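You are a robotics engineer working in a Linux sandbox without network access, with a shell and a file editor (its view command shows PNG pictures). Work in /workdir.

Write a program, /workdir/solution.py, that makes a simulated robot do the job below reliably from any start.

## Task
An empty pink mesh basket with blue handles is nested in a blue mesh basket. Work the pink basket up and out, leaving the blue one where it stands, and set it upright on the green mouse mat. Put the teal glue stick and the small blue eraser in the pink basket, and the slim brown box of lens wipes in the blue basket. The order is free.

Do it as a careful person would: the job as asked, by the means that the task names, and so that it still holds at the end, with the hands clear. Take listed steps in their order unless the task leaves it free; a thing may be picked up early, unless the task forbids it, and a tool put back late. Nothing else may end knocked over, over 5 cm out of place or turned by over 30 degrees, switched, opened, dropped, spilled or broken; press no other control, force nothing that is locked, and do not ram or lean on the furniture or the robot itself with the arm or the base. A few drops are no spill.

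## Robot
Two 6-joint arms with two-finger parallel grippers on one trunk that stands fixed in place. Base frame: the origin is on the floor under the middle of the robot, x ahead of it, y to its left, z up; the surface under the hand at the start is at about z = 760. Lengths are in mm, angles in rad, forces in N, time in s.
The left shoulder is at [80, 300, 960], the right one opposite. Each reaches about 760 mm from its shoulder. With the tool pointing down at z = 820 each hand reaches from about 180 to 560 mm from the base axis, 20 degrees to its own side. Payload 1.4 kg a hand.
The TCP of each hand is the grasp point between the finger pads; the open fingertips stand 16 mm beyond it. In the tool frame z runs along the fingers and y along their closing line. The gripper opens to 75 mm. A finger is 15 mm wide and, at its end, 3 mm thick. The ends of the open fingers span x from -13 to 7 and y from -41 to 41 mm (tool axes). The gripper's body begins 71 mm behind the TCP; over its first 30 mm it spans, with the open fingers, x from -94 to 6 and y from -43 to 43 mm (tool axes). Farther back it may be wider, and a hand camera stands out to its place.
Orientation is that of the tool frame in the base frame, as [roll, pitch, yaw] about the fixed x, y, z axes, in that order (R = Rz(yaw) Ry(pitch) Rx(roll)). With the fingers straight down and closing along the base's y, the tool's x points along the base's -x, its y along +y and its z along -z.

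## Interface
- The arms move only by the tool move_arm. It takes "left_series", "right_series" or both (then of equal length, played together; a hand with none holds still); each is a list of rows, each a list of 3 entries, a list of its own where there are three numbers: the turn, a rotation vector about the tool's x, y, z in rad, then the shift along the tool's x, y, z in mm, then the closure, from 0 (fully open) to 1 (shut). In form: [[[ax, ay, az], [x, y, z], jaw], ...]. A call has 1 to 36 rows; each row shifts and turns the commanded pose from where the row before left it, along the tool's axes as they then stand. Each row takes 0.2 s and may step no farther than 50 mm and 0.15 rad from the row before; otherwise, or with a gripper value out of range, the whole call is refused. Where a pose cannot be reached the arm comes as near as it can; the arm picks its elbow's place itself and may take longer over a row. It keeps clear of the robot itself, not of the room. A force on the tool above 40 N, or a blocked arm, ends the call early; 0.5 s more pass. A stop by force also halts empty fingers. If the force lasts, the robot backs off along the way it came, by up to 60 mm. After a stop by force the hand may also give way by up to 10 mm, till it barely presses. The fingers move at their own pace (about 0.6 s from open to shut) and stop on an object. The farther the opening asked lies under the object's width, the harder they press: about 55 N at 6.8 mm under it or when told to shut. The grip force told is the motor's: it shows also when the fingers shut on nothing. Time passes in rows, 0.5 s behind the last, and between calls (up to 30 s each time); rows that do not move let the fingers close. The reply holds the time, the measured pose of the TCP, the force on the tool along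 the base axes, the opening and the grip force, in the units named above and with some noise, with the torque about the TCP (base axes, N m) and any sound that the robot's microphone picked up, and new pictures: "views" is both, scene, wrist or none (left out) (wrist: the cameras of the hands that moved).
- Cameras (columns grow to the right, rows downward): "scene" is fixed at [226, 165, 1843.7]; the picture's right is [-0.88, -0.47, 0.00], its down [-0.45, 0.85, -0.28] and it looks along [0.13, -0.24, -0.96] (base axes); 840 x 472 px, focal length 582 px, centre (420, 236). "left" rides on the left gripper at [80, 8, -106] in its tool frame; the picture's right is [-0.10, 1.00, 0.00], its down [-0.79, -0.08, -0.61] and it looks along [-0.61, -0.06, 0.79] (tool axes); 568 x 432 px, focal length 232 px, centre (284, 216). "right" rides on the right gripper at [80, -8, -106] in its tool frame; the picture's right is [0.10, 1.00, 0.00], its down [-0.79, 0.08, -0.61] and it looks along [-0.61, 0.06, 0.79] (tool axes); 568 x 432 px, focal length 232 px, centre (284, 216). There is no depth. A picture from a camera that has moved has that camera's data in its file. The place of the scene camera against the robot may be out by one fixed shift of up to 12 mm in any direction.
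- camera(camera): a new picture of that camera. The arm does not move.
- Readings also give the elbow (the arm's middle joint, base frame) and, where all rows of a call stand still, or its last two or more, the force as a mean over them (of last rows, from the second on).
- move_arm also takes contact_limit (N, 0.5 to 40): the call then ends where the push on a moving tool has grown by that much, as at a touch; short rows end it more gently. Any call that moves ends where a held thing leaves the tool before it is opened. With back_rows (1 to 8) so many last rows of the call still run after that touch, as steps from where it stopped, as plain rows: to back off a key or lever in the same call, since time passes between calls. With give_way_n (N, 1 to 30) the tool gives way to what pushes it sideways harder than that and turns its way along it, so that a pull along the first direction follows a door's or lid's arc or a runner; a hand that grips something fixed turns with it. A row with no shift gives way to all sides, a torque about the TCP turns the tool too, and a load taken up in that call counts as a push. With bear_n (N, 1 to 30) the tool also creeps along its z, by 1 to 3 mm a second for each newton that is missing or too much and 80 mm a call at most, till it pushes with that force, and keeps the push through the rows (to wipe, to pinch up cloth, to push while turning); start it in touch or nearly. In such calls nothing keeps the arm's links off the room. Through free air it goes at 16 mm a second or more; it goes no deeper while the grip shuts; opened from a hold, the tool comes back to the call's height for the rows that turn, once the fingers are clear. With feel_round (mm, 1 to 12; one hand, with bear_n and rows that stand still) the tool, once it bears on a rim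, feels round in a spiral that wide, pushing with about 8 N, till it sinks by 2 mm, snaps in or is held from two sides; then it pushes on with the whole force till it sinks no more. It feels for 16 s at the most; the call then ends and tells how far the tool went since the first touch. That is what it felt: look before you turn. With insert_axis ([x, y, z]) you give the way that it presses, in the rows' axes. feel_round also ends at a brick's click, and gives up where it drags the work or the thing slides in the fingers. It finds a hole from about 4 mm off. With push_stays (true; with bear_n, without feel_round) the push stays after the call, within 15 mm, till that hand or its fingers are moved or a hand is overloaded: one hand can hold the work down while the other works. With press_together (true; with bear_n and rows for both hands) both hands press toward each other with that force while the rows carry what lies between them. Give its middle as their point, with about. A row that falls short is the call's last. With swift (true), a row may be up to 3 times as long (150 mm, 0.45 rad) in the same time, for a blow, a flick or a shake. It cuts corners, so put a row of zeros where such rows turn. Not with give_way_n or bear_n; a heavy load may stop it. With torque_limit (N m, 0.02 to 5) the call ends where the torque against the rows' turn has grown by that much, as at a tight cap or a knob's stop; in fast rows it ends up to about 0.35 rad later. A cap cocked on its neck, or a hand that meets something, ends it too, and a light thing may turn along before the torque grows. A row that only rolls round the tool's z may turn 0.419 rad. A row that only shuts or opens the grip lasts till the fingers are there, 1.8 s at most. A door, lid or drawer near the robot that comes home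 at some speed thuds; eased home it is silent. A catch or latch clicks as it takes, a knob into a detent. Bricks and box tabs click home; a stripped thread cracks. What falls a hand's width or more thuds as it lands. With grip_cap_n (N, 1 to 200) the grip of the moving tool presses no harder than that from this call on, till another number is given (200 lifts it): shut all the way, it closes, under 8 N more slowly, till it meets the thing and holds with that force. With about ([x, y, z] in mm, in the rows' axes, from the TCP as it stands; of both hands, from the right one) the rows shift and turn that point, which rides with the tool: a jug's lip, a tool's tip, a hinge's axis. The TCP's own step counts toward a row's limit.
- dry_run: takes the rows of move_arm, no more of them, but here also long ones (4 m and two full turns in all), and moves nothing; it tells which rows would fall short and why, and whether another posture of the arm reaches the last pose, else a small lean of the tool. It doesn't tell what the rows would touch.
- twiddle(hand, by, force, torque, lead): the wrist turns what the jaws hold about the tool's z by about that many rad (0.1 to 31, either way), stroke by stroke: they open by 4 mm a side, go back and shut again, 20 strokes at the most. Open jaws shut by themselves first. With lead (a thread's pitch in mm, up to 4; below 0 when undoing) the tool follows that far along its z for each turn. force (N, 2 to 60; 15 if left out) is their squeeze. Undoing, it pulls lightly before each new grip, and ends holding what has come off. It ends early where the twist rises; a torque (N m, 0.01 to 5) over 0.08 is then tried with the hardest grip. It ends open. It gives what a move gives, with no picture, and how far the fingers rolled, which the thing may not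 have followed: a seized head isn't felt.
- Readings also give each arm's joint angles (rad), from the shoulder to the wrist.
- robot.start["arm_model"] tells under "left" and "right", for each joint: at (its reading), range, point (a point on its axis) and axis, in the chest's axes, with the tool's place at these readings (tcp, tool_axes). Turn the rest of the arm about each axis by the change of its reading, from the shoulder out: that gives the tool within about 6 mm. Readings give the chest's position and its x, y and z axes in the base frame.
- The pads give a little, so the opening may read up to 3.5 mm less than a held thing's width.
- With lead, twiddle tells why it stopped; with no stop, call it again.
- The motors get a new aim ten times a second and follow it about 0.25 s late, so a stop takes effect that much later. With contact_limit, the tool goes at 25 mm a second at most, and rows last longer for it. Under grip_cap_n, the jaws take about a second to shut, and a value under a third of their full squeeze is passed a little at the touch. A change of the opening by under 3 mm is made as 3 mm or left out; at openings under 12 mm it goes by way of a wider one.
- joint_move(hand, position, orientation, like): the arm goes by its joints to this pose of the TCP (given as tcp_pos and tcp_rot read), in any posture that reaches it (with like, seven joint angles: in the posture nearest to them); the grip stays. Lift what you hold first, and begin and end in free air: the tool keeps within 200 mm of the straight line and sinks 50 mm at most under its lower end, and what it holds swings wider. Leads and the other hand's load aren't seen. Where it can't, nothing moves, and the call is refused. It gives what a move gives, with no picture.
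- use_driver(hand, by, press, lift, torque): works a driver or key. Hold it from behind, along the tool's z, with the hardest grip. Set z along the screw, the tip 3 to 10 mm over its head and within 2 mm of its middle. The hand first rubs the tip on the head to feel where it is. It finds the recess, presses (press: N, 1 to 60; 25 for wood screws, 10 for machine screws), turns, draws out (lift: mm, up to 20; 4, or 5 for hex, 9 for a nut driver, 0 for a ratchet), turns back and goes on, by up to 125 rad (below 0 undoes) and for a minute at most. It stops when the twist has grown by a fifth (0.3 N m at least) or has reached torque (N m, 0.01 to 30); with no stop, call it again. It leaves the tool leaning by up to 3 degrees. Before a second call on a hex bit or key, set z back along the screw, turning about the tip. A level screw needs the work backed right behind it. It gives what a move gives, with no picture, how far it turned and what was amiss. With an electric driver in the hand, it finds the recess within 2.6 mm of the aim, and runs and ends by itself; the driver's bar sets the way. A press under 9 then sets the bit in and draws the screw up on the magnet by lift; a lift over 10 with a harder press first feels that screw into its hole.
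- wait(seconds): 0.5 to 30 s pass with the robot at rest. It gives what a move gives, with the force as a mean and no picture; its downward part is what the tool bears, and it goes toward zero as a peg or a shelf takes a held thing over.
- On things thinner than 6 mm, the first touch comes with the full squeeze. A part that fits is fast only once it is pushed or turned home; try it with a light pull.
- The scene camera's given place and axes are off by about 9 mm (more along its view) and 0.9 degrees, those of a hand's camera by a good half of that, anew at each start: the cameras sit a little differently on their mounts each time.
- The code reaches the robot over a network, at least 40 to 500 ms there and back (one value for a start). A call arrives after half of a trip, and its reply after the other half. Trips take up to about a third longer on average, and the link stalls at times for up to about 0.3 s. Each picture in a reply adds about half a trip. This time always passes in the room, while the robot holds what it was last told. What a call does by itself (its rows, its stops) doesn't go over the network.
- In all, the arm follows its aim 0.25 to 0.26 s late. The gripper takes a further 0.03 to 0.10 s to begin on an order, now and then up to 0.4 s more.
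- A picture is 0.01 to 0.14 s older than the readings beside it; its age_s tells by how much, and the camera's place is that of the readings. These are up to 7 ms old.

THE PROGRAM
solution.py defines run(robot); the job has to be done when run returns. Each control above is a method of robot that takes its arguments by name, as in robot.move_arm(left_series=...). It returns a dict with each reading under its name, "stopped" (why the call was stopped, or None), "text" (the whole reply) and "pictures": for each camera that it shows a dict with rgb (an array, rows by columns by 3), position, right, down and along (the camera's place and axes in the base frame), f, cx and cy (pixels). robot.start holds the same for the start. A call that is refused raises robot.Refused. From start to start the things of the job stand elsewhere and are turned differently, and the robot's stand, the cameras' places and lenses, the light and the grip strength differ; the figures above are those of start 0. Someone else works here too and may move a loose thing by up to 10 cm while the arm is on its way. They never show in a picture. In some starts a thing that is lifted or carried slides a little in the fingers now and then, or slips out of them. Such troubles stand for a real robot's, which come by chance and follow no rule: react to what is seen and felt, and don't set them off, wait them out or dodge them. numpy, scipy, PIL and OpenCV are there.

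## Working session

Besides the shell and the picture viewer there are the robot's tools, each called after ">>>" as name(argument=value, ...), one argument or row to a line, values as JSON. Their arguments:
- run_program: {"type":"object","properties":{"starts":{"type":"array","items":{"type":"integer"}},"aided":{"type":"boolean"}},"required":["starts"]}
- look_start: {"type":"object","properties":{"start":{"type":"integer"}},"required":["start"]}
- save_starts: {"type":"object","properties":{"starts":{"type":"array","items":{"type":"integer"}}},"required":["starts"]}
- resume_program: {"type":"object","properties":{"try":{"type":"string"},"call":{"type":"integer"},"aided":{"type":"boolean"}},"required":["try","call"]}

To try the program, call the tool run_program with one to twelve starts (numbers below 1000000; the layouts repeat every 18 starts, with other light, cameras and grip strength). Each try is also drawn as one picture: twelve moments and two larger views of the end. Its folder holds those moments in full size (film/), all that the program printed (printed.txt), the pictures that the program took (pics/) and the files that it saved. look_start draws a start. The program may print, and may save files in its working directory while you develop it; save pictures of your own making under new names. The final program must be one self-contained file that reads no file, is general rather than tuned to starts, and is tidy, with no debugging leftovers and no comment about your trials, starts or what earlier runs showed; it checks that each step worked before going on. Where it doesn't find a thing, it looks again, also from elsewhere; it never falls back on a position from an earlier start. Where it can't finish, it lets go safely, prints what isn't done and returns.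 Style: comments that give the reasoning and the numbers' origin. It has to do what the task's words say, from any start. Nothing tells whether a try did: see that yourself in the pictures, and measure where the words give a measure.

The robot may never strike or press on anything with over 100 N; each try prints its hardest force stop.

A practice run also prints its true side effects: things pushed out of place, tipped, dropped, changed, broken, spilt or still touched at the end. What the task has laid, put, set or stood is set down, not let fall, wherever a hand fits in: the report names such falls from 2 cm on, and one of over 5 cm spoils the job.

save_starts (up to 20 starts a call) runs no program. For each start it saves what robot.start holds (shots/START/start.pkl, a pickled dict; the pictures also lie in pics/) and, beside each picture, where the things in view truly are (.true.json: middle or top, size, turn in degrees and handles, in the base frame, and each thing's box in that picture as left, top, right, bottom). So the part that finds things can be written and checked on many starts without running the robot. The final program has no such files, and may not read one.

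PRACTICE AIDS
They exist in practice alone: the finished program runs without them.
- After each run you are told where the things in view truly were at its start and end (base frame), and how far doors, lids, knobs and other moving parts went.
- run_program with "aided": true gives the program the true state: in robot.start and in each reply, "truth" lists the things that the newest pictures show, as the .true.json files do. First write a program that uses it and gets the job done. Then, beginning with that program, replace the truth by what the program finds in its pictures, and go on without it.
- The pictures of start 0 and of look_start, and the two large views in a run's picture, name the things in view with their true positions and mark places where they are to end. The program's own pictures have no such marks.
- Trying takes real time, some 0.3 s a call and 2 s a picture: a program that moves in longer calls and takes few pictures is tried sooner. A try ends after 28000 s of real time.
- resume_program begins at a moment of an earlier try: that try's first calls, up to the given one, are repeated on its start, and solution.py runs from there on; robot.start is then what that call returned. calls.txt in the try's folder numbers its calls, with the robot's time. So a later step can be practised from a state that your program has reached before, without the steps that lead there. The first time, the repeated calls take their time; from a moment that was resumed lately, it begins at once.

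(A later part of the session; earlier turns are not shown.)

```bash
cd /workdir && cat dev/p3_see.py
```

```text
# ---------------------------------------------------------------- pictures

def camera_pose(picture):
    axes = np.transpose([picture["right"], picture["down"], picture["along"]])
    return pose(picture["position"], turn(turn_of(axes)))


def disc(radius):
    return cv2.getStructuringElement(cv2.MORPH_ELLIPSE, (2 * int(radius) + 1,) * 2)


def beyond_outline(corners, points):
    """Signed distance in pixels of points from the convex outline round the corners."""
    hull = corners[cv2.convexHull(corners.astype(np.float32), returnPoints=False).ravel()]
    side = np.roll(hull, -1, 0) - hull
    normal = side[:, ::-1] * [1, -1] / np.maximum(np.hypot(*side.T), 1e-9)[:, None]
    return (points @ normal.T - (hull * normal).sum(axis=1)).max(axis=1)


class View:
    """A picture, sorted by colour. Poses that go in are in the camera's axes."""

    def __init__(self, picture, arm=None):
        self.arm = arm   # the arm that carries the camera
        self.f, self.centre = picture["f"], np.array([picture["cx"], picture["cy"]])
        self.shape = picture["rgb"].shape[:2]
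        rgb = cv2.GaussianBlur(picture["rgb"].astype(np.float32), (0, 0), 0.8)
        self.rgb = rgb / self.desk_colour(rgb, camera_pose(picture))
        red, green, blue = self.rgb.transpose(2, 0, 1)
        # Colour ratios against the desk don't change with light, shade or the camera's cast. As
        # (redness, blueness): desk and fingers (0, 0), mat (-0.26, -2), box (0.25, -0.05), eraser
        # (-0.09, 0.3), cap (-0.6, 0.07), pink basket (0.12, 0.07), blue basket (-0.2, 0.15).
        # The limits lie between these; 0.04 keeps the grain of dark pixels small.
        redness, blueness = (np.log((c + 0.04) / (green + 0.04)) for c in (red, blue))
        light, vividness = self.rgb.mean(axis=2), np.hypot(redness, blueness)
        self.black = ((light < 0.38) & (vividness < 0.12)).astype(np.uint8)
        robot = cv2.morphologyEx(self.black, cv2.MORPH_OPEN, disc(3))
        self.hidden = cv2.dilate(robot, disc(4))
        self.hidden[:4] = self.hidden[-4:] = self.hidden[:, :4] = self.hidden[:, -4:] = 1
        masks = {
            "green": blueness < -0.5,
            "brown": (redness > 0.13) & (blueness < 0.02) & (blueness > -0.2) & (light < 0.8),
            "blue": (blueness > 0.19) & (redness > -0.2) & (redness < 0.02),
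            "teal": (redness < -0.38) & (blueness > -0.15) & (blueness < 0.2),
            "basket": (blueness > 0.03) & (vividness > 0.06) & (blue - green > 0.02) & (redness > -0.4),
            "pink": (redness > 0.07) & (blueness > 0.04) & (blueness < 0.14),
            "slate": (redness < -0.13) & (redness > -0.38) & (blueness > 0.08) & (blueness < 0.22)}
        self.masks = {name: cv2.morphologyEx(mask.astype(np.uint8), cv2.MORPH_OPEN, np.ones((3, 3)))
                      for name, mask in masks.items()}
        # Blur leaves the middle of an edge in place in plain differences, unlike in the ratios.
        self.contrasts = {"green": green - blue, "brown": red - green, "blue": blue - green,
                          "teal": green - red, "basket": blue - green}

    def desk_colour(self, rgb, camera):
        """The desk is the bright, grey majority of what lies in the plane before the robot."""
        plane = np.mgrid[330:750:6, -600:600:6, DESK:DESK + 1].reshape(3, -1).T
        u, v = self.project(np.linalg.inv(camera), plane).astype(int).T
        inside = (u >= 0) & (u < self.shape[1]) & (v >= 0) & (v < self.shape[0])
        pixels = rgb[v[inside], u[inside]] if inside.sum() > 200 else rgb.reshape(-1, 3)
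        pixels = pixels[pixels.min(axis=1) >= 0.65 * pixels.max(axis=1)]
        return np.median(pixels[pixels[:, 1] >= 0.8 * np.percentile(pixels[:, 1], 90)], axis=0)

    def project(self, T, points):
        """Pixels of those points that lie in front of the camera."""
        points = apply(T, points)
        points = points[points[:, 2] > 10]
        return self.centre + self.f * points[:, :2] / points[:, 2:]

    def rays(self, pixels):
        return np.c_[(pixels - self.centre) / self.f, np.ones(len(pixels))]

    def silhouette(self, T, hulls):
        mask = np.zeros(self.shape, np.uint8)
        for hull in hulls:
            corners = self.project(T, hull)
            if len(corners) > 2:
                cv2.fillConvexPoly(mask, cv2.convexHull(corners.astype(np.int32)), 1)
        return mask

    def trace(self, thing, T, hidden):
        """Points on the edge of the thing's colour, within 30 mm of where T puts it."""
        expected = self.silhouette(T, thing.hulls)
        pixels_per_mm = self.f / np.linalg.norm(T[:3, 3])
        away = cv2.distanceTransform(1 - expected, cv2.DIST_L2, 3) / pixels_per_mm
        mask = self.masks[thing.colour] & (away < 30)
        gap = 2 + 3 * pixels_per_mm if thing.colour == "basket" else 1   # bridges the slits
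        mask = cv2.morphologyEx(mask, cv2.MORPH_CLOSE, disc(gap))
        contours = cv2.findContours(mask, cv2.RETR_EXTERNAL, cv2.CHAIN_APPROX_NONE)[0]
        least = max([0.1 * cv2.contourArea(c) for c in contours] + [25])
        edge = [np.zeros((0, 2))]
        for contour in (c[:, 0] for c in contours if cv2.contourArea(c) >= least):
            side = np.roll(contour, -3, 0) - np.roll(contour, 3, 0)
            outward = side[:, ::-1] * [-1, 1] / np.maximum(np.hypot(*side.T), 1)[:, None]
            u, v = contour.T
            keep = (hidden[v, u] == 0) & (away[v, u] < 30 - 2 / pixels_per_mm)
            contour, outward = contour[keep], outward[keep]
            # Put each point where the contrast falls most steeply within 3 pixels.
            offsets = np.arange(-2.5, 3.6, 0.5)
            probes = contour[:, None] + offsets[:, None] * outward[:, None]
            fall = -np.diff(map_coordinates(self.contrasts[thing.colour], probes.T[::-1], order=1).T)
            fall = np.maximum(fall - 0.5 * fall.max(axis=1, keepdims=True), 0) + 1e-9
            edge.append(contour + 0.5 + outward * (fall @ (offsets[1:] - 0.25) / fall.sum(axis=1))[:, None])
        return np.vstack(edge)

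    def match(self, thing, placed, prior, hidden):
        """Fit the thing's silhouette to the picture.

        placed(d) is its pose for the unknowns d, which have the covariance prior. Gives the share
        of the visible outline that fits, d and its covariance; None if too little is in view."""
        count = len(prior)
        edge = self.trace(thing, placed(np.zeros(count)), hidden)
        if len(edge) < 25:
            return None
        sample = edge[::1 + len(edge) // 200]

        def misses(d):
            # A last unknown lets the whole edge lie a little inside or outside, as blur makes it.
            T = placed(d[:count])
            outlines = [corners for corners in (self.project(T, h) for h in thing.hulls) if len(corners) > 2]
            return np.min([beyond_outline(c, sample) for c in outlines] or [np.full(len(sample), 99.)], 0) - d[-1]

        stiffness = np.linalg.inv(block_diag(prior, 0.5 ** 2))
        probes = np.diag(np.r_[np.sqrt(np.diag(prior)), 0.5] * 0.01)
        d = np.zeros(count + 1)
        for tolerance in (20, 20, 10, 10, 5, 5, 3, 2, 2, 1.2, 1.2, 1.2):   # pixels; farther points count less
            miss = misses(d)
            rates = np.transpose([(misses(d + probe) - miss) / probe.sum() for probe in probes])
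            trust = 1 / (1 + (miss / tolerance) ** 2)
            # Neighbours err alike, so an outline counts as 20 measurements of 0.6 pixels.
            weighted = rates.T * trust * 20 / len(sample) / 0.6 ** 2
            covariance = np.linalg.inv(weighted @ rates + stiffness)
            d = d - covariance @ (weighted @ miss + stiffness @ d)
        mask = self.silhouette(placed(d[:count]), thing.hulls)
        rim = mask > cv2.erode(mask, disc(1), borderValue=0)
        visible = np.count_nonzero(rim & (hidden == 0))
        if visible < max(25, 0.3 * np.count_nonzero(rim)):
            return None
        dev_match(self, thing, edge, placed(d[:count]), trust.mean() * len(edge) / visible, visible / np.count_nonzero(rim))  #DEV
        return trust.mean() * len(edge) / visible, d[:count], covariance[:count, :count]

    def fingertips(self, mount, opening):
        """The camera's mount, shifted till the fingers' ends lie where the picture shows them."""
        dark = cv2.morphologyEx(self.black, cv2.MORPH_OPEN, np.ones((2, 2)))
        sides, goals = [], []
        for side in (-1, 1):
            corner = np.array([[6, side * (opening / 2 + 1.7), TIP[2]]])   # the end's edge next to the camera
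            u, v = self.project(np.linalg.inv(mount), corner)[0].astype(int)
            # 25 pixels are three times the mount's error; the finger comes in from below.
            _, labels, stats, _ = cv2.connectedComponentsWithStats(dark[v - 25:v + 45, u - 30:u + 30])
            rows, columns = np.nonzero(labels == np.argmax(np.r_[0, stats[1:, cv2.CC_STAT_AREA]]))
            end = rows < rows.min() + 5
            if rows.min() == 0 or np.ptp(columns[end]) > 14:
                return None   # something dark lies behind the finger
            ray = mount[:3, :3] @ self.rays(np.array([[u - 29.5 + columns[end].mean(), v - 25 + rows.min()]]))[0]
            across = np.eye(3) - np.outer(ray, ray) / (ray @ ray)
            sides.append(across)
            goals.append(across @ corner[0])
        return pose(np.linalg.solve(sum(sides), sum(goals)), mount[:3, :3])


# ---------------------------------------------------------------- the map

class World:
    """Where the things are and how the cameras and arms err, with one covariance for it all."""
    SLACK = variances(2.0, 0.35 * DEG)   # play and sag of an arm, beyond its joints' offsets
    ANYWHERE = np.diag([40, 40, 30 * DEG]) ** 2   # x, y and turn of a thing that is seen anew
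    CREEP = np.diag([0.7, 0.7, 0.3 * DEG]) ** 2   # how far a thing may have got unnoticed

    def __init__(self, robot, arms, things):
        self.robot, self.things = robot, things
        self.scene = camera_pose(robot.start["pictures"]["scene"])
        blocks = {"scene": variances(7, 0.7 * DEG)}
        for arm in arms:
            # By the task the hand errs by several degrees but the fingertips by millimetres only:
            # offsets of 3 degrees in the joints, which largely cancel at the fingers.
            free, rates = np.eye(6) * (3 * DEG) ** 2, arm.chain(arm.q)[1][:3]
            gain = free @ rates.T @ np.linalg.inv(rates @ free @ rates.T + np.eye(3) * 4 ** 2)
            blocks[arm] = block_diag(free - gain @ rates @ free, self.SLACK)
        blocks.update({thing: self.ANYWHERE for thing in things})
        ends = np.cumsum([len(block) for block in blocks.values()])
        self.index = {key: np.arange(end - len(blocks[key]), end) for key, end in zip(blocks, ends)}
        self.covariance = block_diag(*blocks.values())
        self.last_look = {arm: arm.read for arm in arms}

    def view(self, arm=None):
        """A new picture of an arm's camera, or of the scene camera."""
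        name = arm.side if arm else "scene"
        reply = self.robot.camera(camera=name)
        dev_view(self, arm, reply)  #DEV
        if arm:
            # The slack is another one after a move, the more so the farther the arm went.
            kept = 0.8 * np.exp(-distance(arm.read, self.last_look[arm]) / 150)
            self.last_look[arm], arm.slack = arm.read, arm.slack * kept
            self.covariance = self.faded(self.index[arm][6:], kept, self.SLACK)
        return View(reply["pictures"][name], arm)

    def faded(self, index, kept, fresh):
        """The covariance with some unknowns partly (or, with kept = 0, wholly) drawn anew."""
        covariance = self.covariance.copy()
        covariance[index] *= kept
        covariance[:, index] *= kept
        covariance[np.ix_(index, index)] += (1 - kept ** 2) * fresh
        return covariance

    def put(self, thing, T):
        """Note that a thing has been moved to about T."""
        thing.pose = T
        self.covariance = self.faded(self.index[thing], 0, self.ANYWHERE / 16)

    def camera(self, view):
        return view.arm.tool @ view.arm.mount if view.arm else self.scene

    def hidden(self, view, thing, T):
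        """Where the edge of a thing at T can't be told: behind the robot, behind nearer things,
        and before things of its own colour."""
        to_camera, cover = np.linalg.inv(self.camera(view)), np.zeros(view.shape, np.uint8)
        others = {other: other.pose for other in self.things if other.pose is not None}
        if view.arm and view.arm.load:
            others[view.arm.load] = view.arm.tool @ view.arm.hold
        depth = np.linalg.norm(apply(to_camera @ T, thing.body.mean(axis=0)))
        for other, place in others.items():
            if other is thing or isinstance(other, Mat) or isinstance(other, Basket) and other.pose is not None \
                    and isinstance(thing, Item) and other.holds(T):
                continue
            nearer = np.linalg.norm(apply(to_camera @ place, other.body.mean(axis=0))) < depth
            if nearer or isinstance(thing, Mat) or thing.colour == "basket" and other.colour in ("basket", "blue"):
                cover |= view.silhouette(to_camera @ place, [other.body])
        return view.hidden | cv2.dilate(cover, disc(3))

    def fit(self, view, thing, T, covariance):
        """Fit a thing near T together with the camera. Gives (quality, pose, change, covariance)
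        for accept, or None if the picture doesn't bear it out."""
        arm = view.arm
        anchor, mount = (arm.tool, arm.mount) if arm else (self.scene, np.eye(4))
        rates = np.zeros((9, len(covariance)))   # the anchor's step and the thing's, by all unknowns
        rates[:6, self.index[arm or "scene"]] = np.c_[arm.chain(arm.posture)[1], np.eye(6)] if arm else np.eye(6)
        rates[6:, self.index[thing]] = np.eye(3)
        prior = rates @ covariance @ rates.T

        def placed(d):
            return np.linalg.inv(nudged(anchor, d[:6]) @ mount) @ nudged(T, np.r_[d[6:8], 0, 0, 0, d[8]])

        found = view.match(thing, placed, prior, self.hidden(view, thing, T))
        if found is None:
            return None
        quality, d, posterior = found
        dev_fit(thing, quality, d, d @ np.linalg.solve(prior, d))  #DEV
        if quality < thing.good_fit or d @ np.linalg.solve(prior, d) > 30:   # 30: once in 2000 by chance
            return None
        gain = covariance @ rates.T @ np.linalg.inv(prior)
        return quality, T, gain @ d, covariance - gain @ (prior - posterior) @ gain.T

    def accept(self, thing, fit):
        _, thing.pose, change, self.covariance = fit
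        for key, index in self.index.items():
            d = change[index]
            if key == "scene":
                self.scene = nudged(self.scene, d)
            elif isinstance(key, Arm):
                key.offsets, key.slack = key.offsets + d[:6], key.slack + d[6:]
            elif key.pose is not None:
                key.pose = nudged(key.pose, np.r_[d[:2], 0, 0, 0, d[2]])

    def guesses(self, view, thing):
        """Poses of a thing that might explain the patches of its colour."""
        camera = self.camera(view)
        mask = cv2.morphologyEx(view.masks[thing.hallmark], cv2.MORPH_CLOSE, disc(4))
        patches = cv2.findContours(mask, cv2.RETR_EXTERNAL, cv2.CHAIN_APPROX_NONE)[0]
        for patch, rest in product(sorted(patches, key=cv2.contourArea)[-6:], thing.rests):
            shape = apply(rest, thing.hulls[-1])
            middle = (shape.max(axis=0) + shape.min(axis=0)) / 2
            rays = view.rays(patch[:, 0] + 0.5) @ camera[:3, :3].T
            if rays[:, 2].max() > -0.1:
                continue
            spots = camera[:3, 3] + rays * ((DESK + middle[2] - camera[2, 3]) / rays[:, 2:])
            (x, y), sides, degrees = cv2.minAreaRect(spots[:, :2].astype(np.float32))
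            # Only what an arm can reach, and what has about the right size, is worth a fit.
            if not (150 < x < 780 and abs(y) < 700 and 0.4 < max(sides) / np.ptp(shape, axis=0).max() < 2.5):
                continue
            for quarter in range(4 if abs(middle[0]) > 1 else 2):
                T = pose([x, y, DESK], turn(Z * (degrees + 90 * quarter) * DEG))
                yield T @ pose(-middle * [1, 1, 0]) @ rest

    def observe(self, view, wanted=()):
        """Correct the map by a picture; wanted things are also sought elsewhere in it than where
        they were. Gives the things that were seen."""
        seen = []
        for thing in self.things:   # the large ones come first: they tell most about the camera
            index = self.index[thing]
            self.covariance[np.ix_(index, index)] += self.CREEP
            anew = self.faded(index, 0, self.ANYWHERE)
            fit = thing.pose is not None and self.fit(view, thing, thing.pose, self.covariance)
            if not fit and thing.pose is not None:
                fit = self.fit(view, thing, thing.pose, anew)
                fit = fit and fit[0] > thing.good_fit + 0.1 and fit
            if not fit and thing in wanted:
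                fits = [self.fit(view, thing, T, anew) for T in self.guesses(view, thing)]
                fit = max(filter(None, fits), key=lambda f: f[0], default=None)
            if fit:
                self.accept(thing, fit)
                seen.append(thing)
        dev_seen(self, view, seen, wanted)  #DEV
        return seen

    def observe_load(self, view, prior):
        """Correct how the thing sits in the fingers; prior is the covariance of that in tool axes."""
        arm, to_camera = view.arm, np.linalg.inv(view.arm.mount)
        found = view.match(arm.load, lambda d: to_camera @ nudged(arm.hold, d), prior, view.hidden)
        dev_load(arm, found)  #DEV
        if found and found[0] > arm.load.good_fit:
            arm.hold = nudged(arm.hold, found[1])

    def room(self, points, ignored=()):
        """Least distance of a set of points (or of each of several sets) from the things."""
        rooms = [thing.room(points).min(axis=-1) for thing in self.things
                 if thing.pose is not None and thing not in ignored]
        return np.min(rooms, axis=0)
```

```bash
cd /workdir && cat dev/hooks.py dev/t13.py dev/data.py dev/mont.py
```

```text
# ---- development hooks (not part of the final program)
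import os, pickle, time
DEV = dict(n=0, truth={}, log=[], t=0, over=None, out=None, draw=True, verbose=False, dir='.', matches=[])
def dlog(*a):
    if DEV['out'] is None: DEV['out'] = open(DEV['dir'] + '/dev.txt', 'w')
    print(*a, file=DEV['out'], flush=True)
def f1(v): return np.array2string(np.asarray(v, float), precision=1, suppress_small=True, max_line_width=200)
def dev_move(arm, rows, options, reply):
    DEV['t'] = reply['t']; s = arm.side
    dlog(f"  [{reply['t']:.0f}s #{DEV.get('calls')}] {s[0]} {len(rows)}r {options or ''} tool {f1(arm.tool[:3,3])} open {arm.opening} F {reply[s+'_contact_force']}", ('STOP ' + reply['stopped'][:110]) if reply['stopped'] else '',
         ' '.join(l for l in reply['text'].split('\n') if 'sound' in l or 'hear' in l))
def dev_truth(reply):
    DEV['truth'] = {t['name']: t for t in reply.get('truth', []) if 'size' in t and 'centre' in t}
def dev_view(world, arm, reply):
    DEV['n'] += 1; dev_truth(reply); DEV['matches'] = []
def dev_match(view, thing, edge, T, q, vis):
    DEV['matches'].append((thing, edge, T, q, vis))
def dev_fit(thing, q, d, m):
    if DEV['verbose'] or m > 30 and q > thing.good_fit: dlog(f'      fit {thing.name} q {q:.2f} maha {m:.1f} {f1(d[:3])} {f1(d[3:6]/DEG)} {f1(d[6:8])} {d[8]/DEG:.1f}')
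NAMES = {'nested baskets': 'blue basket', 'eraser': 'blue eraser', 'box of lens wipes': 'lens wipes box'}
def dev_err(thing, T):
    t = DEV['truth'].get(NAMES.get(thing.name, thing.name))
    if not t: return ''
    c = apply(T, Z * 39.5) if isinstance(thing, Basket) else T[:3, 3]
    dy = (heading_of(T[:3, 0]) / DEG - t['yaw'] - (90 if thing.name == 'eraser' else 0) + 90) % 180 - 90
    return f"err{f1(c - t['centre'])}" + ('' if isinstance(thing, Stick) else f"{dy:.0f}d") + (f" tilt{t['tilt']}" if t['tilt'] else '')
def dev_load(arm, found):
    T = arm.tool @ (nudged(arm.hold, found[1]) if found else arm.hold)
    dlog(f"    load {arm.load.name}", found and f"q {found[0]:.2f} {f1(found[1][:3])} {f1(found[1][3:]/DEG)}", f"tilt {np.arccos(np.abs(T[2,:3]).max())/DEG:.0f}", dev_err(arm.load, T))
def dev_seen(world, view, seen, wanted):
    best = {}
    for m in DEV['matches']:
        if m[0] not in best or m[3] > best[m[0]][3]: best[m[0]] = m
    a = view.arm
    dlog(f"  V{DEV['n']} {a.side if a else 'scene'}:", '; '.join(f"{t.name[:6]} q{best[t][3]:.2f}/{best[t][4]:.1f} " + (f"{f1(t.pose[:2,3])} {dev_err(t, t.pose)}" if t in seen else 'NO') for t in world.things if t in best),
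         'MISSING ' + str([t.name for t in wanted if t not in seen]) if any(t not in seen for t in wanted) else '', f"slack {f1(a.slack[:3])}" if a else '')
    if DEV['draw']:
        im = np.clip(view.rgb * 170, 0, 255).astype(np.uint8)
        for t, edge, T, q, vis in best.values():
            for h in t.hulls:
                c = view.project(T, h)
                if len(c) > 2: cv2.polylines(im, [cv2.convexHull(((c - .5) * 16).astype(np.int32))], True, (255, 255, 0) if t in seen else (0, 255, 255), 1, cv2.LINE_AA, 4)
            for u, v in edge[::2].astype(int): im[min(v, im.shape[0] - 1), min(u, im.shape[1] - 1)] = (255, 0, 0)
        cv2.imwrite(f"{DEV['dir']}/v{DEV['n']:03d}.jpg", im[..., ::-1], [1, 90])
class Recorder:
    def __init__(s, robot): s.r, s.start, s.Refused = robot, robot.start, robot.Refused; DEV['log'].append(('start', {}, robot.start)); DEV['calls'] = 0
    def __getattr__(s, name):
        def call(**k):
            rep = getattr(s.r, name)(**k); DEV['calls'] += 1; DEV['log'].append((name, k, rep)); return rep
        return call
from data import load,STARTS
import numpy as np,sys,time
exec(open('dev/p1_geom.py').read()+open('dev/p2_arm.py').read()+open('dev/p3_see.py').read()+open('dev/hooks.py').read())
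import os; os.makedirs('off',exist_ok=True); DEV['dir']='off'
class R: pass
M=[]
for s in STARTS:
    st,T=load(s); r=R(); r.start=st
    arms=[Arm(r,h) for h in('left','right')]
    things=[Mat(),Basket('nested baskets','pink',2),Item('box of lens wipes',(112.,36.,17.),'brown',10),Item('eraser',(56.,27.,16.),'blue',15),Stick()]
    w=World(r,arms,things); DEV['truth']=T; dlog('==',s)
    for a in [None]+arms:
        DEV['n']+=1; DEV['matches']=[]
        v=View(st['pictures'][a.side if a else 'scene'],a)
        if a:
            m=v.fingertips(a.mount,75)
            if m is None: dlog('NO TIPS')
            else: M.append(m[:3,3]-a.mount[:3,3]); a.mount=m
        w.observe(v,things if not a else ())
print(np.mean(M,0),np.std(M,0),len(M))
import sys; sys.path.insert(0,'dev')
import numpy as np,pickle,json,cv2,glob
np.set_printoptions(precision=2,suppress=True,linewidth=170)
def proj(c,P):
    d=np.asarray(P,float)-c['position']; z=d@c['along']
    return np.stack([c['cx']+c['f']*(d@c['right'])/z,c['cy']+c['f']*(d@c['down'])/z],-1)
def load(s):
    st=pickle.load(open(f'shots/{s}/start.pkl','rb')); T={}
    for c in ('scene','left','right'):
        for t in json.load(open(f'shots/{s}/pics/000_{c}.true.json'))['things']:
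            if 'centre' in t: T.setdefault(t['name'],t)
    return st,T
STARTS=sorted(int(p.split('/')[1]) for p in glob.glob('shots/*'))
def white(c):
    y,x=np.meshgrid(np.arange(450,-450,-6.),np.arange(750,330,-6.))
    P=np.stack([x,y,0*x+760],-1).reshape(-1,3)
    uv=proj(c,P); h,w=c['rgb'].shape[:2]
    ok=((P-c['position'])@c['along']>20)&(uv[:,0]>=0)&(uv[:,0]<w-1)&(uv[:,1]>=0)&(uv[:,1]<h-1)
    u=uv[ok].astype(int)
    px=cv2.blur(c['rgb'].astype(np.float32),(5,5))[u[:,1],u[:,0]]
    px=px[px.min(1)>.65*px.max(1)]; px=px[px[:,1]>.8*np.percentile(px[:,1],90)]
    return np.median(px,axis=0)
def chroma(c,sig=.8):
    im=cv2.GaussianBlur(c['rgb'].astype(np.float32),(0,0),sig)/white(c).astype(np.float32)
    l=np.log(im+.04); return l[...,0]-l[...,1],l[...,2]-l[...,1],im.mean(2),im
import sys
from PIL import Image, ImageDraw
def mont(files,out,cols=3,gain=1.6,scale=1.0):
    ims=[Image.open(f).convert('RGB') for f in files]
    ims=[i.resize((int(i.width*scale),int(i.height*scale)),Image.LANCZOS) for i in ims]
    w=max(i.width for i in ims);h=max(i.height for i in ims)
    M=Image.new('RGB',(w*cols,h*((len(ims)+cols-1)//cols)))
    for k,(i,f) in enumerate(zip(ims,files)):
        i=i.point(lambda v:min(255,int(v*gain))); ImageDraw.Draw(i).text((4,4),f.split('/')[-1],fill=(255,255,0)); M.paste(i,(w*(k%cols),h*(k//cols)))
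    M.save(out)
if __name__=='__main__':
    mont(sys.argv[4:],'pics/v.png',int(sys.argv[1]),float(sys.argv[2]),float(sys.argv[3]))
```

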